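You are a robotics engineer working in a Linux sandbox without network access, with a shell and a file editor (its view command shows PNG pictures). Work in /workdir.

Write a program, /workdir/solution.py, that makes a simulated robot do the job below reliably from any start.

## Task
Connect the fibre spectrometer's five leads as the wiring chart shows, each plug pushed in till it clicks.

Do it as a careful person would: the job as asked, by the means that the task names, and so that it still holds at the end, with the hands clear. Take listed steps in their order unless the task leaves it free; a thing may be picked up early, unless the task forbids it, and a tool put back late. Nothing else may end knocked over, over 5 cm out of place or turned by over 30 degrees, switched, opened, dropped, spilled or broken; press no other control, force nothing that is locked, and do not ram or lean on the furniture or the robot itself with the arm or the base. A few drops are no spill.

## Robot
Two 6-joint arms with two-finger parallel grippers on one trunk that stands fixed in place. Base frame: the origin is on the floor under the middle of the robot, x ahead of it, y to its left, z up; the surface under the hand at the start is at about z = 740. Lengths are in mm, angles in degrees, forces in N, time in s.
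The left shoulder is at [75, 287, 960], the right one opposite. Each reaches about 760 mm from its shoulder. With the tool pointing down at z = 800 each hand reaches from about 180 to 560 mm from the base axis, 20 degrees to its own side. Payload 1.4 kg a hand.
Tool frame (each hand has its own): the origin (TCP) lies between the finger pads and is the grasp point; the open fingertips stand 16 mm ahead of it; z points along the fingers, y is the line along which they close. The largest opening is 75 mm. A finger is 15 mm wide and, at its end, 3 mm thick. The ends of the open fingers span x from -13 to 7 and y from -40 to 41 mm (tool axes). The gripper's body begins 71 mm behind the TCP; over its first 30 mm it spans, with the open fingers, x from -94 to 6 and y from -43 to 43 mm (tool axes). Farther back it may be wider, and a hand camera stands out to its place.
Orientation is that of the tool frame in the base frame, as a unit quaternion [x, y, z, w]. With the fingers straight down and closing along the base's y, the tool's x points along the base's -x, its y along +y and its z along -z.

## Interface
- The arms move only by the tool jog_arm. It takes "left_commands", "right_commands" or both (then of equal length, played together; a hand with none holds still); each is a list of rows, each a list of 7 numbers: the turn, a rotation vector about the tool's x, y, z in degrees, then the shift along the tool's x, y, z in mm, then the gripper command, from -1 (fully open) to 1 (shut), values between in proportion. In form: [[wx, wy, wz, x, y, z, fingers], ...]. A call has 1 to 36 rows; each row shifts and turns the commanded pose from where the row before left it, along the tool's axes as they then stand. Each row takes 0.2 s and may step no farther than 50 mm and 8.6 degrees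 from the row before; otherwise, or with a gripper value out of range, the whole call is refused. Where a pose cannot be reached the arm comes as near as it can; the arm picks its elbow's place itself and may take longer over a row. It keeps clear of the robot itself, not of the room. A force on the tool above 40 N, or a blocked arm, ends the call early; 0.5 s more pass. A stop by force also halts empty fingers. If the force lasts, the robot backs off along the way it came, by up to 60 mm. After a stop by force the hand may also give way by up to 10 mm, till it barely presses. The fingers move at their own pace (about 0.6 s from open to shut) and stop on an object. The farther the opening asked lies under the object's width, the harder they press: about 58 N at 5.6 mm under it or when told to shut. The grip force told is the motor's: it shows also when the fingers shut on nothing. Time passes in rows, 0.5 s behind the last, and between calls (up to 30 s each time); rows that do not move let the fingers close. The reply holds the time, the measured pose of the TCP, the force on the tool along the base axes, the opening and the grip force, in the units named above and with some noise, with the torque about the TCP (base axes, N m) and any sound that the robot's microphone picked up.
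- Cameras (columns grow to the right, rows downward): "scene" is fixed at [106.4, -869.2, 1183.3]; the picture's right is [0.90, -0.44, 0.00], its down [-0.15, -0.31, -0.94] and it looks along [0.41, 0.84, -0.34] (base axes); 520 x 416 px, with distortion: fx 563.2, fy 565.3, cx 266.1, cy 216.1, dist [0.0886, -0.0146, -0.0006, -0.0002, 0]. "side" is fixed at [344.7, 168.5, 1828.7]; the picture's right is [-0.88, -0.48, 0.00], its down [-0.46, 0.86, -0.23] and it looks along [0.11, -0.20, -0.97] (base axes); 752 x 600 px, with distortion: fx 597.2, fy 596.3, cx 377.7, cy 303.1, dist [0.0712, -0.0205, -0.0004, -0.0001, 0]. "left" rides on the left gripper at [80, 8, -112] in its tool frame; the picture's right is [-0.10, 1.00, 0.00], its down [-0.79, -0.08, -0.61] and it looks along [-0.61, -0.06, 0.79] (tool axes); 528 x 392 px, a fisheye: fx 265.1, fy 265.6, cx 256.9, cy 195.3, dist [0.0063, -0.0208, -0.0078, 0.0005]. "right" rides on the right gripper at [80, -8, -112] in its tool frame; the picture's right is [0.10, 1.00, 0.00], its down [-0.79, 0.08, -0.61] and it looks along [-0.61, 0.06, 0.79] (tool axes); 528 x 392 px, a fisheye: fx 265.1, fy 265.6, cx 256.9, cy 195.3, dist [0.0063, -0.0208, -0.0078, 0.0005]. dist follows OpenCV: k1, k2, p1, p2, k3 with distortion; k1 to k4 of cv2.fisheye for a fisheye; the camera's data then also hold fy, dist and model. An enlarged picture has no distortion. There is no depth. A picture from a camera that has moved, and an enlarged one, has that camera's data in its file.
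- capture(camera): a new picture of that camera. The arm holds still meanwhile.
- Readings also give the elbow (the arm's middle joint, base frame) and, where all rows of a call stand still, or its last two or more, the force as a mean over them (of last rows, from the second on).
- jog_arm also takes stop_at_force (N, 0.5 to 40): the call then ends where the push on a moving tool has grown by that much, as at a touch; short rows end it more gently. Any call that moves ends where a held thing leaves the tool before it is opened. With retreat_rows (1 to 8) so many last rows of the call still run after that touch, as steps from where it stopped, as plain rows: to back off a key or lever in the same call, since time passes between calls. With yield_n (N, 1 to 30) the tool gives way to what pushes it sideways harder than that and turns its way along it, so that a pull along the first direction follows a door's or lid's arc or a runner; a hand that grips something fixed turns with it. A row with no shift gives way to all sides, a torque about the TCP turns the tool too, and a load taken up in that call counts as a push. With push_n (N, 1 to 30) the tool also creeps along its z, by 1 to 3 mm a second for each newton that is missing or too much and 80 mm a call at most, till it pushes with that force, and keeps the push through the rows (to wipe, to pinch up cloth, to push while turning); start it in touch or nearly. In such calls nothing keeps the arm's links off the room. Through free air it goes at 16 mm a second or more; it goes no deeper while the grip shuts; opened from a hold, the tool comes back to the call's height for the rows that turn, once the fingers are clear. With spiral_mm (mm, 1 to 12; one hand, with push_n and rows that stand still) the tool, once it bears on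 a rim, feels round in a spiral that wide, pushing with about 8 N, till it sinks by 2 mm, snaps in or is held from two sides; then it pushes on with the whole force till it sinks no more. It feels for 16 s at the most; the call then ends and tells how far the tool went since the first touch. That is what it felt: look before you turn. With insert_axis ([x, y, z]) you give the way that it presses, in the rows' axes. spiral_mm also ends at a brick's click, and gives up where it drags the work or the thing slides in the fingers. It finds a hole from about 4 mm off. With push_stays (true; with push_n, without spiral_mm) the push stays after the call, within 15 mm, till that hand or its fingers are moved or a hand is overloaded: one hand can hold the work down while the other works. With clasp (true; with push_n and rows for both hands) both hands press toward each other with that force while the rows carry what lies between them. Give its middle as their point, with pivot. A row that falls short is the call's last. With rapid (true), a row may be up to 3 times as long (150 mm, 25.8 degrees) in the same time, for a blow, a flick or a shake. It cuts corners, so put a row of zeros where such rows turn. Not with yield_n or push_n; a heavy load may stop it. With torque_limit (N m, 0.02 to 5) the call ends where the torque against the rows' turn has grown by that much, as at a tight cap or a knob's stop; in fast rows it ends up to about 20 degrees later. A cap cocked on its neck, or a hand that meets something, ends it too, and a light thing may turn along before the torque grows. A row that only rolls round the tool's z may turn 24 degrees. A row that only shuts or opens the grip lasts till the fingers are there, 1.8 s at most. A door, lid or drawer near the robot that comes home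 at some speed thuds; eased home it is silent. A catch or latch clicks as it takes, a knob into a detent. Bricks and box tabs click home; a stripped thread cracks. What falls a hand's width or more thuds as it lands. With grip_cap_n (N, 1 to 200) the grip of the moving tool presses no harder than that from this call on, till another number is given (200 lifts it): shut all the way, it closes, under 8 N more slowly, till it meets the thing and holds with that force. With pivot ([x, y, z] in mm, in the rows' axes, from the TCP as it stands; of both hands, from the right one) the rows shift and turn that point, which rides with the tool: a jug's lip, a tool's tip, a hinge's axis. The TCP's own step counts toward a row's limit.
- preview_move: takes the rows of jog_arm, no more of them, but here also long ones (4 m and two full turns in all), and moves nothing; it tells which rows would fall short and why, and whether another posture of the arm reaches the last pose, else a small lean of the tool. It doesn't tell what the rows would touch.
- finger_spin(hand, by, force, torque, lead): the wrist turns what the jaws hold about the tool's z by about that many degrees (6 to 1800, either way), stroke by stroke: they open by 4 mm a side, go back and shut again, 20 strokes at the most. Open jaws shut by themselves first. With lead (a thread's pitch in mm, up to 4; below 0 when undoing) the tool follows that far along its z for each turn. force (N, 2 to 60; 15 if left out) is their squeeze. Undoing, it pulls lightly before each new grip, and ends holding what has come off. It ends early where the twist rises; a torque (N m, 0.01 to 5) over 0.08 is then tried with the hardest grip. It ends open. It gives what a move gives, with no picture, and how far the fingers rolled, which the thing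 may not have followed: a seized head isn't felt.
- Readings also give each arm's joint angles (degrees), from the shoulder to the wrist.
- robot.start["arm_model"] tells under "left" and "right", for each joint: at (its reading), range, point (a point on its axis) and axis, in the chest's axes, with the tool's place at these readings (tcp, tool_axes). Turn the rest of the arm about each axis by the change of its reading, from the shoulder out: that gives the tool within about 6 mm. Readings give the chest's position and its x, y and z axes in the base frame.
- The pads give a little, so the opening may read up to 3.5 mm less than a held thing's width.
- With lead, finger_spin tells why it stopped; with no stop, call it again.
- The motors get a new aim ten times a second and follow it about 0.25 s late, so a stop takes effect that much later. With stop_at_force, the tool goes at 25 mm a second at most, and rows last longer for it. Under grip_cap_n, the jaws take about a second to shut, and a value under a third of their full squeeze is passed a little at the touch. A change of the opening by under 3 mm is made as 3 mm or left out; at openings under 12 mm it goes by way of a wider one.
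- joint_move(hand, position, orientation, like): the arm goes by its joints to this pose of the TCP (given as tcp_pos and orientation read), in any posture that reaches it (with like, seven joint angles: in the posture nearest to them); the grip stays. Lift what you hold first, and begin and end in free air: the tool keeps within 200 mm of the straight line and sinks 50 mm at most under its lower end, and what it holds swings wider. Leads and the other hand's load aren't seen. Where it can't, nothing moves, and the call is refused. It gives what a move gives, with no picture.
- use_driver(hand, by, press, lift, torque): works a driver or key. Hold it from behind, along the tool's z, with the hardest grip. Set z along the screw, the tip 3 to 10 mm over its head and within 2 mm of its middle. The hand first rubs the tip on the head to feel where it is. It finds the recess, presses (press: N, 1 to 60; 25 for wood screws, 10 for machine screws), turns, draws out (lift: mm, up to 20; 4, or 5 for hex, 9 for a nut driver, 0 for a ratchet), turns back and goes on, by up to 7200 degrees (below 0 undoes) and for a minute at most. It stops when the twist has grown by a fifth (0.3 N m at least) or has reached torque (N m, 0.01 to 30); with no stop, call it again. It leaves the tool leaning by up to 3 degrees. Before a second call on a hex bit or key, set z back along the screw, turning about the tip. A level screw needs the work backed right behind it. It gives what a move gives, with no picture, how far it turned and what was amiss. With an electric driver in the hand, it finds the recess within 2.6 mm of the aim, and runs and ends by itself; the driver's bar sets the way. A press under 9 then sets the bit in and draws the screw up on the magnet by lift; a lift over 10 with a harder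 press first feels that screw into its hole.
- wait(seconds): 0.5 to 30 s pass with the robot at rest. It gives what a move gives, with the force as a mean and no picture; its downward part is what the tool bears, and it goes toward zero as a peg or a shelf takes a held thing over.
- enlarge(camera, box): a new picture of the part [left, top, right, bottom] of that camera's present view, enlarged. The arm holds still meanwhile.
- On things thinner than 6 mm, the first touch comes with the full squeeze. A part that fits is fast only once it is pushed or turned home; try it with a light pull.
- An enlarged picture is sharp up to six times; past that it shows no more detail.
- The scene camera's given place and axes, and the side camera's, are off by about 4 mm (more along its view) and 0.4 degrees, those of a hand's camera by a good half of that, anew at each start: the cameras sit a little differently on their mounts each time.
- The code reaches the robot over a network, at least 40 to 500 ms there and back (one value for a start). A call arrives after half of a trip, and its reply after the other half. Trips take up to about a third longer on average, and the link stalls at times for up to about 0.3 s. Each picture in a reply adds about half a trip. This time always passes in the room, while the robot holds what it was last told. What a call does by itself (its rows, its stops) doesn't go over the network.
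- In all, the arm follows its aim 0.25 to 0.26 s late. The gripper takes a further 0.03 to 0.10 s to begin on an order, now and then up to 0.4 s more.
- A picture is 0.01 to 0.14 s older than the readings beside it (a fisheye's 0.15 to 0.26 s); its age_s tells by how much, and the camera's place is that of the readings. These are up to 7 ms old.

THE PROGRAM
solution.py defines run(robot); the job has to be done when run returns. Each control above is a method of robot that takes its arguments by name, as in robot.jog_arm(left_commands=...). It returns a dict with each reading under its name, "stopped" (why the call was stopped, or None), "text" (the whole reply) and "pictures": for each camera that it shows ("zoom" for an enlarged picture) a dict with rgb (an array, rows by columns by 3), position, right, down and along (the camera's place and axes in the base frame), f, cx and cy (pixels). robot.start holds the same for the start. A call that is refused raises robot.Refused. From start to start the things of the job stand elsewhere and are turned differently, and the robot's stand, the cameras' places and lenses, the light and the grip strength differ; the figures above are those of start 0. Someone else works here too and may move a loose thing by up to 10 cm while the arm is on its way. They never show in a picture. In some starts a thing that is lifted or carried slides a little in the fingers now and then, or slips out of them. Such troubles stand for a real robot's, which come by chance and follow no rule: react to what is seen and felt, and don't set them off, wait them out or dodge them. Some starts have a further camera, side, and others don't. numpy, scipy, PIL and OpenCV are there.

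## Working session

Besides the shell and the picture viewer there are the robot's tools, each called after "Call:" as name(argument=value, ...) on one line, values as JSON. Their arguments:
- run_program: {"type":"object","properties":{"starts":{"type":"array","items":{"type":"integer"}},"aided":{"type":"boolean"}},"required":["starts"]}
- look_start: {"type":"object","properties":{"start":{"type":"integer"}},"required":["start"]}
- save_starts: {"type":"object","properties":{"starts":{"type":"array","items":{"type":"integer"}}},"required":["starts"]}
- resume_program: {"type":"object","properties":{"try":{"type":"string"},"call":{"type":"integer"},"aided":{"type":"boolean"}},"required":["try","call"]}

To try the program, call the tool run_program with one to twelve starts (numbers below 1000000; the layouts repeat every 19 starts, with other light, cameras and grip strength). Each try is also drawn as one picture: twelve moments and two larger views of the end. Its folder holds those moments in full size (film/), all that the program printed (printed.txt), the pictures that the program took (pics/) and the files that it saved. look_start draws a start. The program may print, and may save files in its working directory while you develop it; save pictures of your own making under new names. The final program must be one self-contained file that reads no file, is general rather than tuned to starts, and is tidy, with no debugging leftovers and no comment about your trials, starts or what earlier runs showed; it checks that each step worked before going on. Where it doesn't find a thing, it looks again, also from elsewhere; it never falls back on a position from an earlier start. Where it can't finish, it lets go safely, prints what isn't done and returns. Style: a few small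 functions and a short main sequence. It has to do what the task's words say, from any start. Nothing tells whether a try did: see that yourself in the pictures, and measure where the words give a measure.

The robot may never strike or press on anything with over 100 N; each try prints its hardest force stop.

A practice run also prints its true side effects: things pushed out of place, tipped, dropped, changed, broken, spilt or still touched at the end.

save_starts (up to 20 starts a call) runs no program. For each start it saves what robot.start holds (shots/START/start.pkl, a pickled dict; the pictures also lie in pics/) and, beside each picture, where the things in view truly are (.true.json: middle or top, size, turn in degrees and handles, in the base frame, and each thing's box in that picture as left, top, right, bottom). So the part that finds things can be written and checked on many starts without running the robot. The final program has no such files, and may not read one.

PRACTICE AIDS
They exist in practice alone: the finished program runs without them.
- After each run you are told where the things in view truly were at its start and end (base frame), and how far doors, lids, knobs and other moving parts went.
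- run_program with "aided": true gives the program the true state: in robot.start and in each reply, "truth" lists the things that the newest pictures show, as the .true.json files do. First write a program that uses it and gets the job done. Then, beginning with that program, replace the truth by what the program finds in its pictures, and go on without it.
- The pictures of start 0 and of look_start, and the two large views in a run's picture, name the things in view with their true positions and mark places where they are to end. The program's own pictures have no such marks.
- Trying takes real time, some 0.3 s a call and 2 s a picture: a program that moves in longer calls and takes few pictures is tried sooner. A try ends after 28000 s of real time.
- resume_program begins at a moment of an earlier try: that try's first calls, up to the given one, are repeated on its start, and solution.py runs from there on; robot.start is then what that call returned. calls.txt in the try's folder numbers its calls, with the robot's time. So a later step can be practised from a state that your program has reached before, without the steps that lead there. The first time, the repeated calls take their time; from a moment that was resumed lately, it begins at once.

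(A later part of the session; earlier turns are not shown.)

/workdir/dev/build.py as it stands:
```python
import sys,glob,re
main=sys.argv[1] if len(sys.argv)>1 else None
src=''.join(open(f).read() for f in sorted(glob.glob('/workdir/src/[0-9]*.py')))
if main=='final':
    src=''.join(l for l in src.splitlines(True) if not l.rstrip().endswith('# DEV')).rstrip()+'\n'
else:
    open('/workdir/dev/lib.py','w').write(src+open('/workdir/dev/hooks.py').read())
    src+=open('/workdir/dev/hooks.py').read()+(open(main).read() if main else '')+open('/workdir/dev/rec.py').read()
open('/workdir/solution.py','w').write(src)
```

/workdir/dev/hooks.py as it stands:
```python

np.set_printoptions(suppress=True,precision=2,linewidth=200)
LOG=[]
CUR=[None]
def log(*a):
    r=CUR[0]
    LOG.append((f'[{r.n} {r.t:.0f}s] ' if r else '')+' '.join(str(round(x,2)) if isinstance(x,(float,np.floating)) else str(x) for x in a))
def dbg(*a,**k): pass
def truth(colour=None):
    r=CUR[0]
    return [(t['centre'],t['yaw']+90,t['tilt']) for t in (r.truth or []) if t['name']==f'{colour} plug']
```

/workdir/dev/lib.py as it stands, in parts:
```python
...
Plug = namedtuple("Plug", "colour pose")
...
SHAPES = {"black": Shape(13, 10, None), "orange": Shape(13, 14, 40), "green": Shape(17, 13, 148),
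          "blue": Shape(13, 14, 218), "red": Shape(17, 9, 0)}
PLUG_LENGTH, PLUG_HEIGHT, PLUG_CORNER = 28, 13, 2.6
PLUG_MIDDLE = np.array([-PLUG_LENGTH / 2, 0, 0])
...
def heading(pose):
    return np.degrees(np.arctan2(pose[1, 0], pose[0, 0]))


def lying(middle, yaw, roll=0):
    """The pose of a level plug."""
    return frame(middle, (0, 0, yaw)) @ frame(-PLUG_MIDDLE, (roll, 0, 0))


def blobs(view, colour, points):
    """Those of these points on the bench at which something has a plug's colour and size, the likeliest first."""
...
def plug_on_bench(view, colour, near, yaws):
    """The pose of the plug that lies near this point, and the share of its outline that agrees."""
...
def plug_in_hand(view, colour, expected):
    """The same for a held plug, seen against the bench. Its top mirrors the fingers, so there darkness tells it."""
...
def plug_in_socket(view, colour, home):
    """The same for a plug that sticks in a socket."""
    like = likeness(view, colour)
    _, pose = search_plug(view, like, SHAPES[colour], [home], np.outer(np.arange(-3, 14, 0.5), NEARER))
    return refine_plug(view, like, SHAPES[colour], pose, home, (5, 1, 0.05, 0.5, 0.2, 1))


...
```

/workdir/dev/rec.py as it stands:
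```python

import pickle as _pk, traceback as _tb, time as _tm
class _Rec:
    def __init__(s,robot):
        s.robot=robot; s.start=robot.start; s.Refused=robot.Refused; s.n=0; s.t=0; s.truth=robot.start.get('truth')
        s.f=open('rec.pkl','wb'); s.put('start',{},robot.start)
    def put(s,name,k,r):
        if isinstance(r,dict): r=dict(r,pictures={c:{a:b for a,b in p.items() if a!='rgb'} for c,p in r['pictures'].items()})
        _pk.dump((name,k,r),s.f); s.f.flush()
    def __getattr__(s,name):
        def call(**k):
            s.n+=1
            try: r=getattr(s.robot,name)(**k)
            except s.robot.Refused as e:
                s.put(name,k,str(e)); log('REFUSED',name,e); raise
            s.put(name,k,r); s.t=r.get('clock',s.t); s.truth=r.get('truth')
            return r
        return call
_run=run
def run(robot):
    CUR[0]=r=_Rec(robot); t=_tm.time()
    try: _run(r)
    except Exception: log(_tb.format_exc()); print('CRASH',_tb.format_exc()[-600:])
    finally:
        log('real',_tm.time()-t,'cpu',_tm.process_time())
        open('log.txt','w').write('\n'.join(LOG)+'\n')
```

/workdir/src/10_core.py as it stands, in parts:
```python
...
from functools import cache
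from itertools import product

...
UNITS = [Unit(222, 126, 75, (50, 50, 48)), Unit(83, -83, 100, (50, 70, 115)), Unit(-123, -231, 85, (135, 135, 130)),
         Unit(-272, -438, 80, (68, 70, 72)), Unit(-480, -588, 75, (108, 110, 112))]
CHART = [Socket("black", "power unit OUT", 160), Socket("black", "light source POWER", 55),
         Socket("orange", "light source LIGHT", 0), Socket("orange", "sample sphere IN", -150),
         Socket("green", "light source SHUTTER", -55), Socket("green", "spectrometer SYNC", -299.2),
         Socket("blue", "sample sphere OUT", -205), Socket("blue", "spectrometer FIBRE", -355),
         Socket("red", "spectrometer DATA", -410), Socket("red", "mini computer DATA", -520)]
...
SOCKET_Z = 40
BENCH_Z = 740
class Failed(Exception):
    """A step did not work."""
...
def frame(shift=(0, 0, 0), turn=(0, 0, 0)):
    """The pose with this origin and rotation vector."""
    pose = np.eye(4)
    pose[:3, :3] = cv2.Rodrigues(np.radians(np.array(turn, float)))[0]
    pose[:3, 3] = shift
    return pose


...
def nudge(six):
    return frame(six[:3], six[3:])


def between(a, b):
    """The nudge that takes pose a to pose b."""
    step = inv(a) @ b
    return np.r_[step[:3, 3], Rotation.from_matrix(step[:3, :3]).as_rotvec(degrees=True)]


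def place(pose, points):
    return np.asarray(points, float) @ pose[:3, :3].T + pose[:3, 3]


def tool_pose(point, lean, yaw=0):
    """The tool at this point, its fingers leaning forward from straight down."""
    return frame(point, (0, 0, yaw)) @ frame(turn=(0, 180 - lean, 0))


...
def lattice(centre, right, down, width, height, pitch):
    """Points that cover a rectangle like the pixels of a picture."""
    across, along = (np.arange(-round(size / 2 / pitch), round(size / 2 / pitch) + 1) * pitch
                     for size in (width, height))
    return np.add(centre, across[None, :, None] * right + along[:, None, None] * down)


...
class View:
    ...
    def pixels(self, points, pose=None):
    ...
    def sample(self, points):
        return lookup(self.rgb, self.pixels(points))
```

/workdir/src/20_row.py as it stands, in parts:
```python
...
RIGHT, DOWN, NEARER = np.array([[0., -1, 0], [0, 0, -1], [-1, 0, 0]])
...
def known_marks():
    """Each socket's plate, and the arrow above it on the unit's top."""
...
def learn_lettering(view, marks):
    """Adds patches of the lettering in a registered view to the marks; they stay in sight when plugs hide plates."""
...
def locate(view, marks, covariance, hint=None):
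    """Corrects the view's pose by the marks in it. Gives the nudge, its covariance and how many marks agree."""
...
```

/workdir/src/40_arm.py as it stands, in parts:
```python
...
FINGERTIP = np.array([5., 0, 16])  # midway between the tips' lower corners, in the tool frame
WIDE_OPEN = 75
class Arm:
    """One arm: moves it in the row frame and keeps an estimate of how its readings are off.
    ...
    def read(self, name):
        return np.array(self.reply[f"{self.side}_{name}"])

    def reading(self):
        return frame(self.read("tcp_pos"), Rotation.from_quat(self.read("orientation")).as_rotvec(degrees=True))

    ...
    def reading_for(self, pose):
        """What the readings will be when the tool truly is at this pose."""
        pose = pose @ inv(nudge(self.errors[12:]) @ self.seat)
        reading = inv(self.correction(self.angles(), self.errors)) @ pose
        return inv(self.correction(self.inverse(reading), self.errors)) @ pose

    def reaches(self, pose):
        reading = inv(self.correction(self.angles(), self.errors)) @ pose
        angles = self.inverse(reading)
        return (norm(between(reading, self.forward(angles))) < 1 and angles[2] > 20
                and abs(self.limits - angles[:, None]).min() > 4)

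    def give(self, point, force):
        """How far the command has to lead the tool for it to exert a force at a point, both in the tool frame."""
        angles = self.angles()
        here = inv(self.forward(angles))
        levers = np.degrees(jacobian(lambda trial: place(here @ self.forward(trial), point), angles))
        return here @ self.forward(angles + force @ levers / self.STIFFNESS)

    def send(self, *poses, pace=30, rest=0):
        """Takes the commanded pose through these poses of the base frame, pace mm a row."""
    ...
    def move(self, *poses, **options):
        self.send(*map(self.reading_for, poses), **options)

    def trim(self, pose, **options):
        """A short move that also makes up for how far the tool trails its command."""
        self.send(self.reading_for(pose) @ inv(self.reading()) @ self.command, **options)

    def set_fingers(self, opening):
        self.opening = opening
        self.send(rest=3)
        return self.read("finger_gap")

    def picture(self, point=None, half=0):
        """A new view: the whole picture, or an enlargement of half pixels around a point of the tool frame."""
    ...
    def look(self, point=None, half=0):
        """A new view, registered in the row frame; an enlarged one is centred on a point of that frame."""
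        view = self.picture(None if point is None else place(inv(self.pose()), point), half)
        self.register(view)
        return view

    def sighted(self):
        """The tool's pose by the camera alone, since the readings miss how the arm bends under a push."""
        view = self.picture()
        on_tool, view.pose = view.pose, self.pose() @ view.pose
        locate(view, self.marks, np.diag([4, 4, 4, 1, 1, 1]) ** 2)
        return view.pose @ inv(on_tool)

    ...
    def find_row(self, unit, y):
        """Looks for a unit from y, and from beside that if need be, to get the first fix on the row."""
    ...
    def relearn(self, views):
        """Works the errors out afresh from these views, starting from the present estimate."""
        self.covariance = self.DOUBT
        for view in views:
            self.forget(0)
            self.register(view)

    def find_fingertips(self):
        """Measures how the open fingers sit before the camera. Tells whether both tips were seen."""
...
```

```bash
cd /workdir && cat > src/50_survey.py <<'E'
def park(arm):
    rest = tool_pose((300, arm.sign * 480, BENCH_Z + 230), 25)
    if norm(between(arm.command, rest)) > 1:
        arm.send(rest)


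def make_way(arms, arm):
    """Parks the other arm, so that this one has the bench to itself."""
    park(arms[arm is arms[0]])
    return arm


def calibrate(arm, unit, y):
    """Finds the row, learns the arm's errors and the lettering on this side, and measures the fingers' place."""
    arm.find_row(unit, y)
    middle, views, lettered = (unit.left + unit.right) / 2, [], []
    for x, out, z, lean, yaw in ((-45, -60, 170, 25, 0), (-45, 130, 170, 25, 10), (-95, 170, 110, 42, 0),
                                 (-95, 45, 110, 42, 0), (-95, -45, 110, 42, 0), (-95, -175, 110, 42, 0),
                                 (-160, -60, 70, 40, 25), (-160, 90, 70, 40, -25)):
        arm.move(tool_pose((x, middle + arm.sign * out, z), lean, arm.sign * yaw), rest=2)
        views.append(arm.look())
        if lean > 40:
            lettered.append(arm.look((0, middle + arm.sign * out, SOCKET_Z), 75))
    arm.relearn(lettered + views)
    for view in lettered:
        if locate(view, arm.marks[:2 * len(CHART)], Arm.DOUBT[12:, 12:] / 4)[2] >= 2:
            learn_lettering(view, arm.marks)
    for out in (300, 200, 100, 0, -100):
        arm.move(tool_pose((-190, middle + arm.sign * out, 190), 0), rest=2)
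        if arm.find_fingertips():
            break
    else:
        raise Failed(f"the {arm.side} fingertips were not seen")
    bench = [view.sample(lattice((-30, view.pose[1, 3], 0), RIGHT, NEARER, 200, 40, 4)) for view in views]
    white = np.median(bench, (0, 1, 2))
    arm.white = white / white.mean()
    log(arm.side, 'base', arm.base[:3, 3], arm.errors[:12], arm.seat[:3, 3], arm.white, len(arm.marks))  # DEV


# ---------------------------------------------------------------- what lies where

def home(socket):
    """The pose of a plug that is pushed fully into this socket."""
    return frame((0, socket.y, SOCKET_Z))


def middle(plug):
    return place(plug.pose, PLUG_MIDDLE)


def on_bench(plug):
    return plug.pose[2, 3] < SOCKET_Z / 2


class Bench:
    """The loose plugs that have been seen, and the sockets that are done."""

    def __init__(self):
        self.loose, self.done, self.setbacks = [], set(), Counter()

    def open_sockets(self, colour=None):
        return [socket for socket in CHART if socket not in self.done and colour in (None, socket.colour)]

    def plugs(self, colour):
        return sorted((plug for plug in self.loose if plug.colour == colour), key=lambda plug: -middle(plug)[1])

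    def besides(self, plug):
        return [other for other in self.loose if other is not plug]

    def note(self, plug):
        """Takes a sighting in, in place of older ones that it contradicts."""
        same = [other for other in self.loose if other.colour == plug.colour and norm(middle(other) - middle(plug)) > 10]
        others = [other for other in self.loose if other.colour != plug.colour]
        self.loose = others + [plug, *same][:len(self.open_sockets(plug.colour))]

    def survey(self, arm, y, span, nearer=False):
        """Looks down on the bench within span of y, along the units or nearer the robot. Gives the plugs seen."""
        arm.opening = WIDE_OPEN
        arm.move(tool_pose((-190, y, 200), 0) if nearer else tool_pose((-130, y, 200), 10), rest=2)
        view, centre, seen = arm.look(), np.array([-190 if nearer else -85, y, PLUG_HEIGHT / 2]), []
        plugged = [view.pixels(place(home(socket), PLUG_MIDDLE)) for socket in self.done]

        def covered(point):
            return (abs(point - centre) < (105, span, SOCKET_Z / 2)).all()
        self.loose = [plug for plug in self.loose if not covered(middle(plug))]
        for colour in filter(self.open_sockets, SHAPES):
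            points = [point for point in blobs(view, colour, lattice(centre, RIGHT, NEARER, 2 * span + 60, 270, 2))
                      if covered(point) and all(norm(view.pixels(point) - pixel) > 12 for pixel in plugged)]
            for point in points[:4]:
                pose, share = plug_on_bench(arm.look(point, 40), colour, point, range(0, 360, 12))
                log('seen', colour, point[:2], between(np.eye(4), pose), share, err(colour, pose))  # DEV
                if share > 0.55:
                    seen.append(Plug(colour, pose))
                    self.note(seen[-1])
        return seen

    def check(self, arm, socket):
        """Looks down on a socket and notes whether its plug is home, or sticks out, or is not there."""
        arm.move(tool_pose((-35, socket.y, 135), 5), rest=2)
        arm.look()
        pose, share = plug_in_socket(arm.look(place(home(socket), PLUG_MIDDLE), 45), socket.colour, home(socket))
        log('check', socket.name, between(home(socket), pose), share)  # DEV
        self.done.discard(socket)
        if share > 0.4 and pose[0, 3] > -1.5:
            self.done.add(socket)
        elif share > 0.4:
            self.note(Plug(socket.colour, pose))


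E
cat > src/60_plan.py <<'E'
# ---------------------------------------------------------------- choosing what to do next

Grip = namedtuple("Grip", "lean back skew")
Step = namedtuple("Step", "arm plug grip socket")
GRIPS = sorted((Grip(*grip) for grip in product((40, 46, 34), (0, 4, 8), (0, -10, 10, -20, 20))),
               key=lambda grip: abs(grip.lean - 40) + 1.2 * grip.back + 0.8 * abs(grip.skew))
SHIFTING_GRIPS = [Grip(lean, back, turn + skew) for back, skew, turn, lean
                  in product((0, 8, 16), (0, -20, 20, -35, 35), (0, 180), (30, 46, 10))]
SLACK_SPAN = 260  # a lead whose plugs are farther apart than this drags the loose one along


def grip_pose(grip):
    """The tool in the plug's frame. The fingertips stay just above the plug's underside."""
    return tool_pose((-15.5 - grip.back, 0, -4.3), grip.lean, grip.skew) @ frame(-FINGERTIP)


def upright(pose):
    return frame(pose[:3, 3], (0, 0, heading(pose)))


def opening_for(plug, grip):
    return SHAPES[plug.colour].width + 11 + 25 * abs(np.sin(np.radians(grip.skew)))


@cache
def hand_points(opening):
    """Points all over the fingers, and on the camera's corners, in the tool frame."""
    points = list(product((76, 100), (-20, 20), (-108, -132)))
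    for z in np.linspace(16, -70, 18):
        front, thick = np.interp(z, (-55, -35, 0, 16), (-102, -50, -13, -6)), np.interp(z, (-55, -10, 16), (24, 7, 3))
        across = opening / 2 + np.linspace(0, thick, 3)
        points += product(np.linspace(6, front, int(2 - front / 7)), np.r_[across, -across], [z])
    return np.array(points)


def obstacles(bench, plug):
    """Boxes, each as its pose and half its size, around the units, the sphere's dome and all plugs but this one."""
    boxes = [(frame((60, (unit.left + unit.right) / 2, 0)), (60, (unit.left - unit.right) / 2, unit.height))
             for unit in UNITS] + [(frame((58, -177, 0)), (36, 36, 132))]
    plugs = bench.besides(plug) + [Plug(socket.colour, home(socket)) for socket in bench.done]
    return boxes + [(other.pose @ frame(PLUG_MIDDLE), (20, SHAPES[other.colour].width / 2 - 1, PLUG_HEIGHT / 2 - 1))
                    for other in plugs]


def has_room(arm, pose, opening, boxes):
    points = place(pose, hand_points(opening))
    return all((abs(place(inv(box), points)) - half).max(1).min() > 3 for box, half in boxes) and arm.reaches(pose)


def find_grip(arm, bench, plug, socket):
    """A grip with which the arm can take the plug and, if a socket is given, plug it in; or None."""
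    boxes, width = obstacles(bench, plug), SHAPES[plug.colour].width
    if socket and abs(plug.pose[2, 2]) < 0.7:
        return None

    @cache
    def fits(grip):
        return socket is None or has_room(arm, home(socket) @ grip_pose(grip), width + 8, boxes)
    grips = (grip for grip in (GRIPS if socket else SHIFTING_GRIPS) if fits(grip._replace(skew=0))
             and has_room(arm, upright(plug.pose) @ grip_pose(grip), opening_for(plug, grip), boxes))
    return [None, *islice(grips, 1 + bench.setbacks[plug.colour] % 4)][-1]


def covered_by(socket, plugs, depth):
    """The plugs that will lie under this socket's plug and cable."""
    return [plug for plug in plugs if abs(middle(plug)[1] - socket.y) < 34 and middle(plug)[0] > -depth]


def stretch(arm, y):
    """How far a place in the row lies to the side of the arm's shoulder."""
    return abs(y - place(arm.base @ arm.chest, arm.points[0])[1])


def nearer_arm(arms, y):
    return make_way(arms, min(arms, key=lambda arm: stretch(arm, y)))


def pairings(bench):
    """Each loose plug with its socket: the left plug of a lead goes to the left socket."""
    for colour in SHAPES:
        plugs, sockets = bench.plugs(colour), bench.open_sockets(colour)
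        if len(plugs) == 1:
            sockets.sort(key=lambda socket: abs(socket.y - middle(plugs[0])[1]))
        yield from zip(plugs, sockets)


def choose(arms, bench):
    """The next step. One without a socket only shifts a plug that lies awkwardly or in the way."""
    def cost(arm, plug, socket):
        others, spot = bench.besides(plug), middle(plug)
        drag = sum(max(norm(middle(other) - home(socket)[:3, 3]) - SLACK_SPAN, 0)
                   for other in others if other.colour == plug.colour)
        return (1000 * len(covered_by(socket, others, 75)) + 400 * len(covered_by(socket, others, 200)) + 4 * drag
                + 500 * bench.setbacks[plug.colour] + 0.3 * norm(spot - arm.pose()[:3, 3])
                + max(stretch(arm, socket.y) - 300, 0) + max(stretch(arm, spot[1]) - 300, 0) - 3000 * (not on_bench(plug)))
    options = sorted(((arm, *pair) for pair in pairings(bench) for arm in arms), key=lambda option: cost(*option))
    for arm, plug, socket in options:
        if not covered_by(socket, bench.besides(plug), 75) and (grip := find_grip(arm, bench, plug, socket)):
            return Step(arm, plug, grip, socket)
    for arm, plug, _ in sorted(options, key=lambda option: cost(*option) / 10 - middle(option[1])[0]):
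        if grip := find_grip(arm, bench, plug, None):
            return Step(arm, plug, grip, None)
    return None


E
cat > src/70_hands.py <<'E'
# ---------------------------------------------------------------- handling plugs

AIMS = [(0, 0.3), (0, 1.8), (0, -1.5), (1.8, 0.3), (-1.8, 0.3)]  # left of and above the socket, try by try


def drawn_back(pose, distance):
    return pose @ frame((0, 0, -distance))


def raised(pose, z):
    return frame((0, 0, max(z - pose[2, 3], 0))) @ pose


def holds(arm):
    return arm.opening == 0 and arm.read("finger_gap") > 2


def grasp(arm, plug, grip):
    """Takes a last look at the plug and shuts the fingers on it. Gives its pose in the tool frame."""
    pose, tool = upright(plug.pose), grip_pose(grip)
    arm.opening = opening_for(plug, grip)
    arm.move(raised(drawn_back(pose @ tool, 40), 100), drawn_back(pose @ tool, 40), rest=2)
    arm.look()
    if on_bench(plug):
        yaws = heading(pose) + np.arange(-16, 17, 8)
        seen, share = plug_on_bench(arm.look(middle(plug), 45), plug.colour, middle(plug), yaws)
        log('close', between(pose, seen), share, err(plug.colour, seen))  # DEV
        if share < 0.4 or norm(between(pose, upright(seen)) * [1, 1, 1, 1, 1, 0.6]) > 8:
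            raise Failed(f"the {plug.colour} plug is not where it was seen")
        pose = upright(seen)
    arm.trim(drawn_back(pose @ tool, 20))
    arm.trim(drawn_back(pose @ tool, 7))
    arm.trim(pose @ tool)
    off, gap = between(pose, arm.pose() @ inv(tool)), arm.set_fingers(0)
    log('grasp', off, gap, arm.read('mean force'))  # DEV
    width = SHAPES[plug.colour].width if plug.pose[2, 2] > 0.7 else PLUG_HEIGHT
    if not (5 if grip.back > 10 else width - 2.5) < gap < width + 0.7:
        arm.set_fingers(opening_for(plug, grip))
        raise Failed(f"the fingers did not close on the {plug.colour} plug alone")
    return inv(frame(off[:3] * (1, 0, 1)) @ grip_pose(grip._replace(skew=180 * round(grip.skew / 180))))


def let_go(arm):
    """Opens the fingers and draws the hand back and up."""
    if arm.opening == 0:
        arm.set_fingers(max(arm.read("finger_gap"), 10) + 11)
    pose = drawn_back(arm.pose(), 40)
    arm.move(pose, raised(pose, 125))


def lay_down(arm, bench, plug, held):
    """Lowers the held plug onto a free spot, flat, and pointing toward the units as far as the wrist allows."""
    now, boxes = arm.pose() @ held, obstacles(bench, plug)
    y = now[1, 3] + np.clip(np.mean([socket.y for socket in CHART if socket.colour == plug.colour]) - now[1, 3], -40, 40)
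    rolls = (0,) if plug.pose[2, 2] > 0.7 else (-40, 40)
    for turn, aside, x, roll in product((0, 0.3, 0.5, 0.7, 1), (0, -30, 30, -60, 60), (-110, -140), rolls):
        pose = lying((x, y + aside, PLUG_HEIGHT / 2 + 1.5 + abs(roll) / 8), turn * heading(now), roll) @ inv(held)
        if has_room(arm, pose, 20, boxes) and has_room(arm, pose, 44, boxes):
            arm.move(raised(arm.pose(), 60), raised(pose, 60), raised(pose, pose[2, 3] + 10))
            arm.trim(pose)
            return
    arm.move(frame((0, 0, PLUG_HEIGHT / 2 + 3 - now[2, 3])) @ upright(now) @ inv(held))


def measure_hold(arm, socket, held):
    """Holds the plug over bare bench, and measures how it sits in the fingers."""
    for x, aside in (-115, 0), (-135, -25), (-135, 25):
        arm.move(tool_pose((x, socket.y + aside, 72), 5), rest=2)
        if not holds(arm):
            break
        pose, share = plug_in_hand(arm.picture(place(held, PLUG_MIDDLE), 42), socket.colour, held)
        log('hand', between(held, pose), share, arm.read('finger_gap'), err(socket.colour, arm.pose() @ pose))  # DEV
        if share > 0.42:
            return pose
    raise Failed(f"the {socket.colour} plug has slipped")


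def line_up(arm, socket, held, aim):
    """Brings the plug's nose just before the socket, in ever shorter moves."""
    def before(distance):
        return home(socket) @ frame((-SHAPES[socket.colour].nose - distance, *aim)) @ inv(held)
    arm.move(before(45), before(22), rest=2)
    arm.look()
    arm.look(home(socket)[:3, 3], 75)
    for distance in (14, 8, 3):
        arm.trim(before(distance))


def push_in(arm, socket, held, aim):
    """Pushes straight and ever harder till the click, then eases off. Gives how far the plug seems to stand out."""
    nose, trail = SHAPES[socket.colour].nose, inv(arm.reading()) @ arm.command
    depth, asked, twist, arm.sounds = 1.5 - nose, np.zeros(3), np.zeros(3), ""

    def command(spot, force):
        pose = home(socket) @ frame(spot, twist) @ inv(held)
        return arm.reading_for(pose) @ trail @ arm.give(held[:3, 3], held[:3, :3] @ force)
    for force in range(0, 31, 3):
        arm.send(command((depth + 1.5, *aim), asked), pace=10, rest=2)
        off = between(home(socket), arm.sighted() @ held)
        log('F', force, asked, off, arm.read('mean force'), err(socket.colour, home(socket) @ nudge(off)))  # DEV
        depth = off[0]
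        if "snap" in arm.sounds or norm(off[1:3]) > 5 or (force >= 12 and depth < 3.5 - nose) or force == 30:
            break
        asked += np.clip((arm.read("mean force") + (force, 0, 0)) / 2, -2, 2) + (3, 0, 0)
        twist = np.clip(twist - off[3:] / 2, -3, 3)
    twist = np.zeros(3)
    arm.send(command(off[:3], asked / 2), command(off[:3], asked / 12), pace=12, rest=2)
    log('eased', arm.read('mean force'))  # DEV
    return 0 if "snap" in arm.sounds else -depth


def plug_in(arm, socket, held):
    for aim in AIMS:
        held = measure_hold(arm, socket, held)
        line_up(arm, socket, held, aim)
        if push_in(arm, socket, held, aim) < 1.5:
            return
        arm.move(frame(40 * NEARER) @ arm.pose(), pace=8)
    raise Failed(f"the {socket.colour} plug did not go into {socket.name}")


def carry_out(step, bench):
    """Takes the plug and plugs it in or shifts it. Whatever happens, the hand ends empty and clear."""
    arm, plug, grip, socket = step
    bench.loose, plugged = bench.besides(plug), False
    try:
        held = grasp(arm, plug, grip)
        try:
            clear = drawn_back(arm.pose(), 40) if on_bench(plug) else frame(40 * NEARER) @ arm.pose()
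            arm.move(clear, raised(clear, 70), pace=15)
            if socket:
                plug_in(arm, socket, held)
                plugged = True
        finally:
            if holds(arm) and not plugged:
                lay_down(arm, bench, plug, held)
    finally:
        let_go(arm)
    if plugged:
        bench.check(arm, socket)


E
cat > src/80_run.py <<'E'
# ---------------------------------------------------------------- the job

def search(arms, bench):
    """Looks for missing plugs: in their sockets, then all over the bench, from a little elsewhere each time."""
    for socket in bench.open_sockets():
        bench.check(nearer_arm(arms, socket.y), socket)
    bench.setbacks["search"] += 1
    for nearer, y in product((False, True), np.arange(250, -700, -180) + 60 * (bench.setbacks["search"] % 3 - 1)):
        bench.survey(nearer_arm(arms, y), y, 130, nearer)
        if choose(arms, bench):
            return


def advance(arms, bench):
    """Chooses a step, looks afresh at its plug, and carries it out."""
    seen = []
    for _ in range(4):
        step = choose(arms, bench)
        if step is None:
            return search(arms, bench)
        make_way(arms, step.arm)
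        if not on_bench(step.plug) or any(plug is step.plug for plug in seen):
            break
        x, y, _ = middle(step.plug)
        seen += bench.survey(step.arm, y, 70, x < -180)
    log('STEP', step.arm.side, step.plug.colour, middle(step.plug), heading(step.plug.pose), step.grip, step.socket)  # DEV
    try:
        carry_out(step, bench)
    except Failed:
        bench.setbacks[step.plug.colour] += 1
        raise


def get_bearings(arms, bench):
    left, right = arms
    calibrate(make_way(arms, left), UNITS[1], 180)
    for y in (160, -80):
        bench.survey(left, y, 125)
    calibrate(make_way(arms, right), UNITS[3], place(inv(left.base), (0, -355, 0))[1])
    for y in (-320, -560):
        bench.survey(right, y, 125)


def connect_all(arms, bench):
    for _ in range(4 * len(CHART)):
        try:
            if bench.open_sockets():
                advance(arms, bench)
            else:
                for socket in sorted(CHART, key=lambda socket: -socket.y):
                    bench.check(nearer_arm(arms, socket.y), socket)
                if not bench.open_sockets():
                    return
        except Failed as reason:
            log('FAILED', reason)  # DEV
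            print(f"Trying again: {reason}.")
        if max(bench.setbacks.values(), default=0) > 6:
            return


def run(robot):
    marks, bench = known_marks(), Bench()
    arms = [Arm(robot, side, marks) for side in ("left", "right")]
    try:
        get_bearings(arms, bench)
        connect_all(arms, bench)
        for arm in arms:
            park(arm)
    except Failed as reason:
        print(f"Stopped: {reason}.")
    for socket in bench.open_sockets():
        print(f"Not done: the {socket.colour} plug is not in {socket.name}.")
    print(f"{len(bench.done)} of {len(CHART)} plugs are in.")
E
sed -i 's/^from itertools import product/from itertools import islice, product/' src/10_core.py
cat >> dev/hooks.py <<'E'
def err(colour,pose):
    r=CUR[0]
    if not r or not r.truth: return ''
    c=place(pose,((SHAPES[colour].nose-38)/2,0,0))
    return 'T'+str([(np.round(np.array(t[0])-c,1).tolist(),round(t[1]-heading(pose)),round(t[2]-90-np.degrees(np.arcsin(pose[2,0])),1).item()) for t in truth(colour) if abs(t[0][2]-740-c[2])<12 and c[2]>20])
E
python3 dev/build.py
```

```text
(no output)
```

Call:
run_program(starts=[27], aided=true)

```text
start 27: the program ran to its end; ended at 1163 s after 887 calls; force stops 11, the hardest at 66 N; side effects: none; picture: runs/011_start27/film.png
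truly, at the start (base frame, mm): power lead middle [332.0, 455.0, 743.0]; black plug middle [455.0, 423.0, 746.0], turned -127.0 degrees; black plug middle [397.0, 346.0, 746.0], turned -127.0 degrees; fibre lead middle [266.0, 220.0, 743.0]; orange plug middle [372.0, 295.0, 746.0], turned -77.0 degrees; orange plug middle [394.0, 202.0, 746.0], turned -77.0 degrees; shutter lead middle [324.0, 48.0, 743.0]; green plug middle [439.0, 105.0, 746.0], turned -86.0 degrees; green plug middle [446.0, 9.0, 746.0], turned -86.0 degrees; fibre lead middle [318.0, -106.0, 743.0]; blue plug middle [435.0, -53.0, 746.0], turned -87.0 degrees; blue plug middle [440.0, -149.0, 746.0], turned -87.0 degrees; data lead middle [280.0, -310.0, 743.0]; red plug middle [381.0, -234.0, 746.0], turned -76.0 degrees; red plug middle [405.0, -327.0, 746.0], turned -76.0 degrees
truly, at the end (base frame, mm): power lead middle [453.0, 283.0, 784.0]; black plug middle [490.0, 394.0, 780.0], turned -89.0 degrees; black plug middle [490.0, 290.0, 780.0], turned -89.0 degrees; fibre lead middle [376.0, 150.0, 758.0]; orange plug middle [490.0, 235.0, 780.0], turned -90.0 degrees; orange plug middle [493.0, 85.0, 780.0], turned -90.0 degrees; shutter lead middle [391.0, 59.0, 754.0]; green plug middle [492.0, 180.0, 780.0], turned -89.0 degrees; green plug middle [492.0, -65.0, 780.0], turned -90.0 degrees; fibre lead middle [376.0, -44.0, 758.0]; blue plug middle [491.0, 31.0, 780.0], turned -90.0 degrees; blue plug middle [493.0, -120.0, 780.0], turned -90.0 degrees; data lead middle [375.0, -227.0, 758.0]; red plug middle [490.0, -175.0, 780.0], turned -90.0 degrees; red plug middle [489.0, -285.0, 780.0], turned -90.0 degrees
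Trying again: stopped in row 3 (right hand): the force on the tool passed its limit at 40 N (the readings are from after the stop); the commanded pose is now the measured one.
Trying again: stopped in row 3 (left hand): the force on the tool passed its limit at 56 N (the readings are from after the stop); the commanded pose is now the measured one.
Trying again: stopped in row 4 (left hand): the force on the tool passed its limit at 55 N (the readings are from after the stop); the commanded pose is now the measured one.
Trying again: stopped in row 4 (right hand): the force on the tool passed its limit at 50 N (the readings are from after the stop); the commanded pose is now the measured one.
Trying again: stopped in row 3 (left hand): the force on the tool passed its limit at 48 N (the readings are from after the stop); the commanded pose is now the measured one.
Trying again: stopped in row 3 (left hand): the force on the tool passed its limit at 59 N (the readings are from after the stop); the commanded pose is now the measured one.
Trying again: stopped in row 3 (left hand): the force on the tool passed its limit at 50 N (the readings are from after the stop); the commanded pose is now the measured one.
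Trying again: stopped in row 3 (left hand): the force on the tool passed its limit at 66 N (the readings are from after the stop); the commanded pose is now the measured one.
Trying again: stopped in row 3 (left hand): the force on the tool passed its limit at 65 N (the readings are from after the stop); the commanded pose is now the measured one.
Trying again: stopped in row 3 (left hand): the force on the tool passed its limit at 52 N (the readings are from after the stop); the commanded pose is now the measured one.
Not done: the orange plug is not in light source LIGHT.
9 of 10 plugs are in.
```

```bash
cd /workdir && sed 's/  */ /g' runs/011_start27/log.txt | cut -c1-200 | head -120
```

```text
[25 35s] tip 0.95 -1.36 -1.88
[25 35s] tip 0.96 -0.26 -1.86
[25 35s] left base [-512. -234.62 -740. ] [ 0.3 1. 0.02 0.21 0.36 5.75 29.11 5.12 -1.98 -0.06 -1.32 -0.15] [ 2.67 -0.69 -0.92] [1.07 1.03 0.9 ] 66
[28 38s] seen black [-49. 188.] [-37.96 179.3 6.11 0.37 0.56 -36.85] 0.98 T[]
[29 38s] seen black [-107. 112.] [-95.96 102.43 6.16 0.3 1.01 -37.04] 0.96 T[]
[30 38s] seen orange [-135. 60.] [-121.57 62.98 6.62 1.39 1.5 12.94] 1.0 T[]
[31 38s] seen blue [13. 68.] [ 7.13 77.65 6.71 1.65 5.09 92.26] 0.32 T[]
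[34 44s] seen black [ 5. -140.] [ 5.24 -133.2 6.58 0.28 -0.19 90.53] 0.34 T[]
[35 44s] seen orange [-113. -34.] [-99.06 -30.48 6.2 -0.2 0.1 13.36] 1.0 T[]
[36 44s] seen green [ -65. -130.] [ -53.51 -129.38 6.47 -0.54 -0.33 4.54] 0.99 T[]
[37 44s] seen blue [ 7. 10.] [ 7.74 31.8 6.89 -4.94 7.39 83.4 ] 0.33 T[]
[62 84s] tip 0.94 2.88 1.7
[62 84s] tip 0.75 3.32 1.78
[64 86s] tip 0.96 2.9 1.69
[64 86s] tip 0.89 3.28 1.7
[64 86s] right base [-512. -257.64 -740. ] [-0.1 1.12 -1.16 4.68 1.55 -0.61 28.66 19.09 -8.24 0.08 -0.92 0.92] [-1.09 3.04 -1.49] [1.04 1.04 0.92] 101
[67 90s] seen black [ 17. -278.] [ -0.08 -277.49 6.56 3.63 -3.64 -165.65] 0.37 T[]
[68 90s] seen black [ 17. -436.] [ -0.56 -431.38 6.55 1.2 -1.31 164.33] 0.26 T[]
[69 90s] seen black [ 7. -356.] [ 9.75 -361.89 6.75 -0.56 1.52 -70.47] 0.22 T[]
[70 90s] seen green [ -59. -226.] [ -46.85 -221.54 6.09 0.61 -0.07 4.33] 0.99 T[]
[71 90s] seen blue [ -67. -384.] [ -54.39 -380.32 6.28 -0.49 0.3 2.41] 1.0 T[]
[72 90s] seen blue [ -71. -288.] [ -58.09 -284.08 6.04 -0.75 -2.22 1.98] 0.96 T[]
[75 97s] seen black [ 7. -506.] [ 5.74 -508.28 6.19 -1.49 -3.88 -92.91] 0.37 T[]
[76 97s] seen black [ 7. -566.] [ 6.57 -558.94 6.47 -1.05 -1.67 84.55] 0.12 T[]
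[77 97s] seen red [ -99. -562.] [ -85.16 -558.46 6.1 -3.39 -1.84 14.15] 1.0 T[]
[78 97s] seen red [-123. -468.] [-109.41 -465.11 6.46 0.38 0.04 14.45] 1.0 T[]
[81 102s] seen black [ 7. -497.89] [ 5.69 -508.44 6.23 -1.37 -3.14 -92.55] 0.37 T[]
[82 102s] seen black [ 5. -541.89] [ 5.14 -532.59 6.92 3.48 0.33 92.61] 0.35 T[]
[83 102s] seen red [ -99. -561.89] [ -85.33 -558.54 6.27 -3.76 -1.85 14.12] 0.99 T[]
[83 102s] STEP right red [ -98.9 -561.96 5.93] 14.17 Grip(lean=40, back=0, skew=0) Socket(colour='red', name='mini computer DATA', y=-520)
[86 107s] close [ 0.81 0.41 0.51 -0.39 -0.39 0.19] 1.0 T[]
[90 113s] grasp [ 1.07 0.46 0.35 -0.08 -0.27 -0.03] 16.2 [-0.73 0.07 0.51]
[93 117s] hand [-0.04 0.26 -0.99 0.08 -0.15 0.13] 0.71 16.0 T[([504.0, 232.7, 742.8], -1, -0.3)]
[101 126s] F 0 [0. 0. 0.] [-7.49 0.72 -0.11 -0.04 0.28 0.24] [-2.22 0.43 0.12] T[([503.0, 234.3, 740.0], 0, -0.7)]
[103 128s] F 3 [1.89 0.21 0.06] [-7.02 0.73 -0.02 0.03 0.57 0.26] [-1.74 -0.14 -1.45] T[([503.5, 234.3, 739.9], 0, -0.4)]
[105 130s] F 6 [ 5.52 0.14 -0.67] [-6.01 0.67 0.03 -0.01 0.49 -0.04] [-3.83 -0.32 -2.93] T[([503.5, 234.3, 739.8], 0, -0.5)]
[107 132s] F 9 [ 9.61 -0.02 -2.13] [-5. 0.66 -0.07 0.07 0.27 -0.08] [-7.53 -0.03 -1.97] T[([503.5, 234.3, 740.0], 0, -0.7)]
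[109 135s] F 12 [13.34 -0.03 -3.11] [-4.88 0.65 -0.02 0.15 0.48 -0.09] [-7.08 0.25 -4.75] T[([503.4, 234.3, 739.9], 0, -0.5)]
[111 137s] F 15 [18.34 0.09 -5.12] [-3.91 0.59 -0.06 0.12 0.06 -0.13] [-11.11 -0.09 -6.92] T[([503.4, 234.4, 740.0], 0, -0.9)]
[113 139s] F 18 [23.29 0.05 -7.12] [-3.24 0.6 -0.03 -0.02 0.45 -0.14] [-15.47 -0.36 -9.09] T[([503.7, 234.4, 739.9], 0, -0.5)]
[115 142s] F 21 [27.55 -0.13 -9.12] [-1.59 0.59 -0.01 -0.01 0.18 -0.15] [-15.17 0.02 -9.76] T[([503.1, 234.4, 740.0], 0, -0.8)]
[116 144s] !! snap stopped in row 4 (right hand): the arm was blocked; the commanded pose is now the measured one
[117 145s] !! pop stopped in row 3 (right hand): the force on the tool passed its limit at 40 N (the readings are from after the stop); the commanded pose is now the measured one
[119 148s] FAILED stopped in row 3 (right hand): the force on the tool passed its limit at 40 N (the readings are from after the stop); the commanded pose is now the measured one
[122 151s] seen black [ 15. -432.91] [ -0.44 -432.04 6.47 -3.36 -3.83 168.22] 0.39 T[]
[123 151s] seen black [ 11. -352.91] [ 10.38 -351.29 6.83 -0.22 0.77 71.11] 0.18 T[]
[124 151s] seen blue [ -67. -384.91] [ -52.18 -383.53 5.06 -0.95 -2.64 2.29] 1.0 T[]
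[124 151s] STEP right blue [ -66.15 -384.1 4.42] 2.31 Grip(lean=40, back=0, skew=0) Socket(colour='blue', name='spectrometer FIBRE', y=-355)
[127 156s] close [-0.68 0.57 1.46 -0.42 -0.3 0.03] 0.97 T[]
[131 162s] grasp [ 0.34 -0.52 0.03 -0.12 -0.15 0.21] 12.0 [-0.21 0.19 1.02]
[134 166s] hand [ 0.57 0.32 -1.43 0.04 -0.8 0.07] 0.58 12.0 T[([504.1, 233.9, 743.1], 0, -0.9)]
[142 175s] F 0 [0. 0. 0.] [-10.42 0.37 0.26 0.19 0.17 -0.12] [-1.89 -0.31 0.53] T[([502.4, 234.6, 740.7], 0, -0.8)]
[144 177s] F 3 [ 2.06 -0.15 0.27] [-9.47 0.53 -0.14 0.22 0.65 0.26] [-0.41 0.27 -1.84] T[([502.5, 234.5, 741.0], 0, -1.4)]
[146 179s] F 6 [ 6.35 -0.02 -0.66] [-8.57 0.5 -0.04 0.3 0.66 0.21] [-4.43 0.07 -3.98] T[([502.6, 234.5, 740.9], 0, -1.3)]
[148 182s] F 9 [10.13 0.02 -2.65] [-4.88 0.53 -0.2 0.58 0.04 0.07] [-5.6 0.4 -4.23] T[([502.9, 234.5, 741.2], 0, -1.0)]
[150 184s] F 12 [14.84 0.22 -4.64] [-2.76 0.5 -0.2 -0.03 0.67 0.26] [-13.75 -1.1 -0.3 ] T[([502.8, 234.6, 741.1], 0, -1.3)]
[152 186s] F 15 [16.96 -0.34 -4.79] [-2.55 0.49 -0.16 0.34 0.84 0.3 ] [-15.35 1.18 1.53] T[([502.5, 234.6, 741.0], 0, -1.2)]
[154 188s] F 18 [19.79 0.25 -4.03] [-2.47 0.48 -0.18 0.07 0.72 0.3 ] [-13.45 -0.43 -5.29] T[([502.5, 234.6, 741.0], 0, -1.3)]
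[156 191s] F 21 [24.79 0.04 -6.03] [-1.11 0.5 -0.23 0.37 0.26 0.2 ] [-15.41 2.56 -5.12] T[([503.1, 234.5, 741.2], 0, -0.7)]
[157 193s] !! snap None
[158 193s] F 24 [29.79 1.32 -8.03] [ 2. 0.55 -0.32 0.44 -0.22 -0.17] [-21.8 -0.91 -6.71] T[([503.0, 234.4, 740.4], 0, -1.2)]
[159 197s] eased [-0.57 0.55 0.39]
[164 203s] check spectrometer FIBRE [ 0.19 0.1 -0.01 0.88 -0.03 0.07] 1.0
[168 209s] seen black [-53. 189.69] [-38.01 179.3 6.16 0.19 0.96 -36.72] 0.97 T[]
[168 209s] STEP left black [-49.23 187.67 6.4 ] -36.72 Grip(lean=40, back=0, skew=0) Socket(colour='black', name='power unit OUT', y=160)
[171 214s] close [ 1.99 -0.32 -0.08 -0.53 -0.66 -0.26] 1.0 T[]
[175 220s] grasp [-0.66 1.03 -0.12 0.2 0.12 -0.05] 12.0 [-1.61 -0.2 2.07]
[178 224s] hand [ 1.24 -0.3 0.6 -0.09 -1.21 -0.02] 0.55 12.0 T[([504.4, 235.7, 741.5], 1, -0.3)]
[186 233s] F 0 [0. 0. 0.] [-8.31 -0.5 -0.02 -0.06 -0.18 0.06] [-0.63 -0.05 0.11] T[([502.3, 235.5, 740.1], 0, -1.2)]
[188 235s] F 3 [ 2.69 -0.03 0.06] [-6.53 -0.21 -0.02 -0.01 -0.16 0.04] [-2.12 -0.41 -3.09] T[([502.5, 235.2, 740.1], 0, -1.2)]
[190 238s] F 6 [ 6.12 -0.23 -1.49] [-4.33 -0.23 -0.09 -0.02 -0.06 -0.02] [-4.67 -0.18 -2.92] T[([502.3, 235.2, 740.1], 0, -1.1)]
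[192 240s] F 9 [ 9.79 -0.32 -2.95] [-2.91 -0.23 -0.08 0.19 0.31 0. ] [-7.08 1.25 0.71] T[([502.9, 235.2, 741.0], 0, -0.7)]
[194 242s] F 12 [13.75 0.31 -2.6 ] [-1.26 -0.21 0. -0.05 0.67 -0.09] [-7.65 0.26 -9.63] T[([503.3, 235.2, 740.8], 0, -1.3)]
[195 244s] !! snap None
[196 244s] F 15 [18.75 0.44 -4.6 ] [ 1.07 -0.22 -0.1 0.43 0.17 0.13] [-9.36 0.91 -7.3 ] T[([502.9, 235.3, 740.1], 1, -0.8)]
[197 247s] eased [-3.69 -0.77 4.51]
[202 253s] check power unit OUT [-0.75 -0.08 -0.03 -2.05 0.02 0.31] 0.96
[205 256s] seen black [-107. 110.86] [-94.46 107.8 5.94 2.28 -0.25 -8.23] 0.96 T[]
[206 256s] seen orange [-133. 60.86] [-121.1 63.11 5.94 0.15 -0.35 13.54] 1.0 T[]
[206 256s] STEP left black [-108.31 109.8 5.92] -8.23 Grip(lean=40, back=0, skew=0) Socket(colour='black', name='light source POWER', y=55)
[209 261s] close [ 1.85 -0.07 0.14 -0.35 -0.3 0.06] 0.98 T[]
[213 267s] grasp [ 0.7 0.25 -0.37 -0.31 -0.26 0.08] 12.0 [0.06 0.21 0.1 ]
[216 271s] hand [ 0.37 -0.38 -0.14 -0.09 -0.91 -0.11] 0.6 12.0 T[([504.2, 235.9, 742.1], 0, -0.9)]
[224 280s] F 0 [0. 0. 0.] [-7.51 -0.86 1.18 -0.31 0.13 -0.3 ] [-1.6 -0.08 -0.39] T[([511.5, 340.8, 738.8], 0, -0.9), ([502.5, 234.8, 740.8], 0, -1.9)]
[226 282s] F 3 [ 2.2 -0.04 -0.2 ] [-6.35 -0.21 0.04 -0.05 0.49 -0.19] [-1.73 0.29 -3.46] T[([510.3, 340.2, 739.8], 0, -0.5), ([502.3, 235.2, 740.8], 0, -1.5)]
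[228 284s] F 6 [ 5.83 0.1 -1.93] [-4.77 -0.25 -0.05 -0.03 0.24 -0.16] [-4.29 0.12 -2.3 ] T[([508.8, 340.2, 740.0], 0, -0.8), ([501.8, 235.2, 741.0], 0, -1.8)]
[230 287s] F 9 [ 9.69 0.16 -3.08] [-2.95 -0.23 -0.15 -0.02 -0.01 -0.16] [-5.72 0.33 -2.13] T[([507.0, 340.2, 740.2], 0, -1.0), ([502.0, 235.2, 741.2], 0, -2.0)]
[232 289s] F 12 [14.33 0.33 -4.14] [-1.55 -0.24 -0.05 -0.02 0.53 -0.13] [-7.87 0.35 -7.7 ] T[([505.5, 340.2, 739.9], 0, -0.5), ([502.5, 235.2, 740.9], 0, -1.5)]
[234 292s] F 15 [19.33 0.5 -6.14] [ 0.87 -0.23 -0.14 -0.05 0.12 -0.1 ] [-9.7 0.81 -6.28] T[([503.1, 340.2, 740.1], 0, -0.9), ([502.1, 235.2, 741.1], 0, -1.9)]
[235 294s] !! snap None
[236 294s] F 18 [24.33 0.91 -8.14] [ 1.67 -0.2 -0.18 -0. 0.56 -0.46] [-26.22 2.11 -1.17] T[([502.3, 340.1, 740.0], 0, -0.4), ([502.3, 235.1, 741.0], 0, -1.4)]
[237 297s] eased [-0.37 0.46 0.01]
[242 303s] check light source POWER [-0.93 0.03 -0.03 -1.56 0. -0.23] 0.98
[245 306s] seen orange [-133. 59.83] [-121.31 63.24 6.43 0.38 -0.06 13.52] 0.77 T[]
[246 306s] seen blue [13. 71.83] [ 7.33 84.98 6.72 1.34 2.64 94.04] 0.25 T[]
[247 306s] seen blue [ 7. -8.17] [ 7.41 11.01 6.79 4.14 3.56 95.61] 0.33 T[]
[247 306s] STEP left orange [-134.92 59.97 6.41] 13.52 Grip(lean=40, back=0, skew=0) Socket(colour='orange', name='light source LIGHT', y=0)
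[250 311s] close [ 3.44 0.04 -0.85 -1.16 -2.07 -0.43] 0.68 T[]
[254 317s] grasp [-0.21 0.5 0.08 0.06 0.06 0.05] 12.0 [-1.18 -0.06 1.15]
[257 322s] hand [-1.09 -0.44 0.41 -0.03 -1.61 -0.09] 0.47 12.0 T[([504.7, 236.1, 742.8], 0, -0.7)]
[265 330s] F 0 [0. 0. 0.] [-10.66 1.06 -0.34 0.24 0.26 0.09] [-1.47 0.66 0.77] T[([501.7, 235.0, 741.3], 1, -1.7)]
[267 332s] F 3 [2.27 0.33 0.39] [-9.14 -0.2 0.01 0.06 0.48 -0.28] [-3.18 -0.33 -1.69] T[([502.1, 235.1, 740.9], 0, -1.5)]
[269 335s] F 6 [ 5.18 0.17 -0.46] [-8.16 -0.36 -0.09 -0.1 0.67 -0.22] [-3.34 0.22 -5.71] T[([502.2, 235.3, 740.9], 0, -1.3)]
[271 337s] F 9 [ 9.51 0.28 -2.46] [-6.61 -0.35 -0.26 -0.19 0.05 -0.3 ] [-4.78 0.35 -2.79] T[([501.6, 235.3, 741.2], 0, -0.9)]
[273 340s] F 12 [14.51 0.45 -3.85] [-4.22 -0.37 -0.27 0.07 0.18 -0.14] [-9.63 0.93 -7. ] T[([502.2, 235.3, 741.2], 0, -1.8)]
[275 342s] F 15 [18.69 0.92 -5.86] [-1.94 -0.4 -0.31 0.08 0.61 -0.02] [-13.46 0.53 -6.56] T[([501.9, 235.4, 741.2], 1, -1.4)]
[277 344s] F 18 [22.46 1.18 -7.86] [-1.24 -0.37 -0.33 -0.19 0.61 -0.17] [-20.34 0.18 2.6 ] T[([502.2, 235.3, 741.2], 0, -1.4)]
[279 346s] F 21 [24.29 1.27 -6.56] [-1.21 -0.36 -0.31 -0. 0.79 -0.18] [-16.21 -0.42 -6.84] T[([502.2, 235.3, 741.1], 0, -1.2)]
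[280 349s] !! None stopped in row 4 (left hand): the arm was blocked; the commanded pose is now the measured one
[281 351s] !! None stopped in row 3 (left hand): the force on the tool passed its limit at 56 N (the readings are from after the stop); the commanded pose is now the measured one
[283 354s] FAILED stopped in row 3 (left hand): the force on the tool passed its limit at 56 N (the readings are from after the stop); the commanded pose is now the measured one
[286 356s] seen green [ -65. -130.49] [ -52.44 -129.57 5.56 -3.54 -1.28 3.98] 0.97 T[]
[286 356s] STEP left green [ -66.41 -130.56 5.28] 4.02 Grip(lean=40, back=0, skew=0) Socket(colour='green', name='light source SHUTTER', y=-55)
[289 361s] close [ 0.61 0.19 0.49 -0.36 0.04 0.37] 0.96 T[]
[293 366s] grasp [ 0.86 -1.51 1.13 0.2 0.15 -0.17] 16.2 [-0.22 -0.37 0.66]
[296 371s] hand [ 0.05 -0.22 2.57 -0.12 -4.05 -0.06] 0.57 16.0 T[([505.2, 235.0, 739.9], 1, -3.2)]
[304 379s] F 0 [0. 0. 0.] [-10.55 -0.66 -0.09 0.04 -0.08 -0.16] [-2.03 0.74 0.44] T[([504.0, 234.6, 740.1], 0, -4.1)]
[306 382s] F 3 [1.99 0.37 0.22] [-9.83 -0.39 0.3 -0.02 0.05 -0.28] [-4.6 0.18 3.81] T[([503.3, 234.3, 739.7], 0, -4.0)]
[308 384s] F 6 [4.19 0.46 2.12] [-7.62 -0.21 1.97 0.18 0.06 -0.09] [-3.58 0.51 -4.01] T[([504.1, 235.2, 740.0], 0, -3.9)]
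[310 386s] F 9 [8.39 0.71 0.12] [-5.53 -0.23 1.82 0.11 0.11 0.07] [-8.25 0.84 -2.32] T[([504.0, 235.2, 740.2], 1, -3.9)]
```

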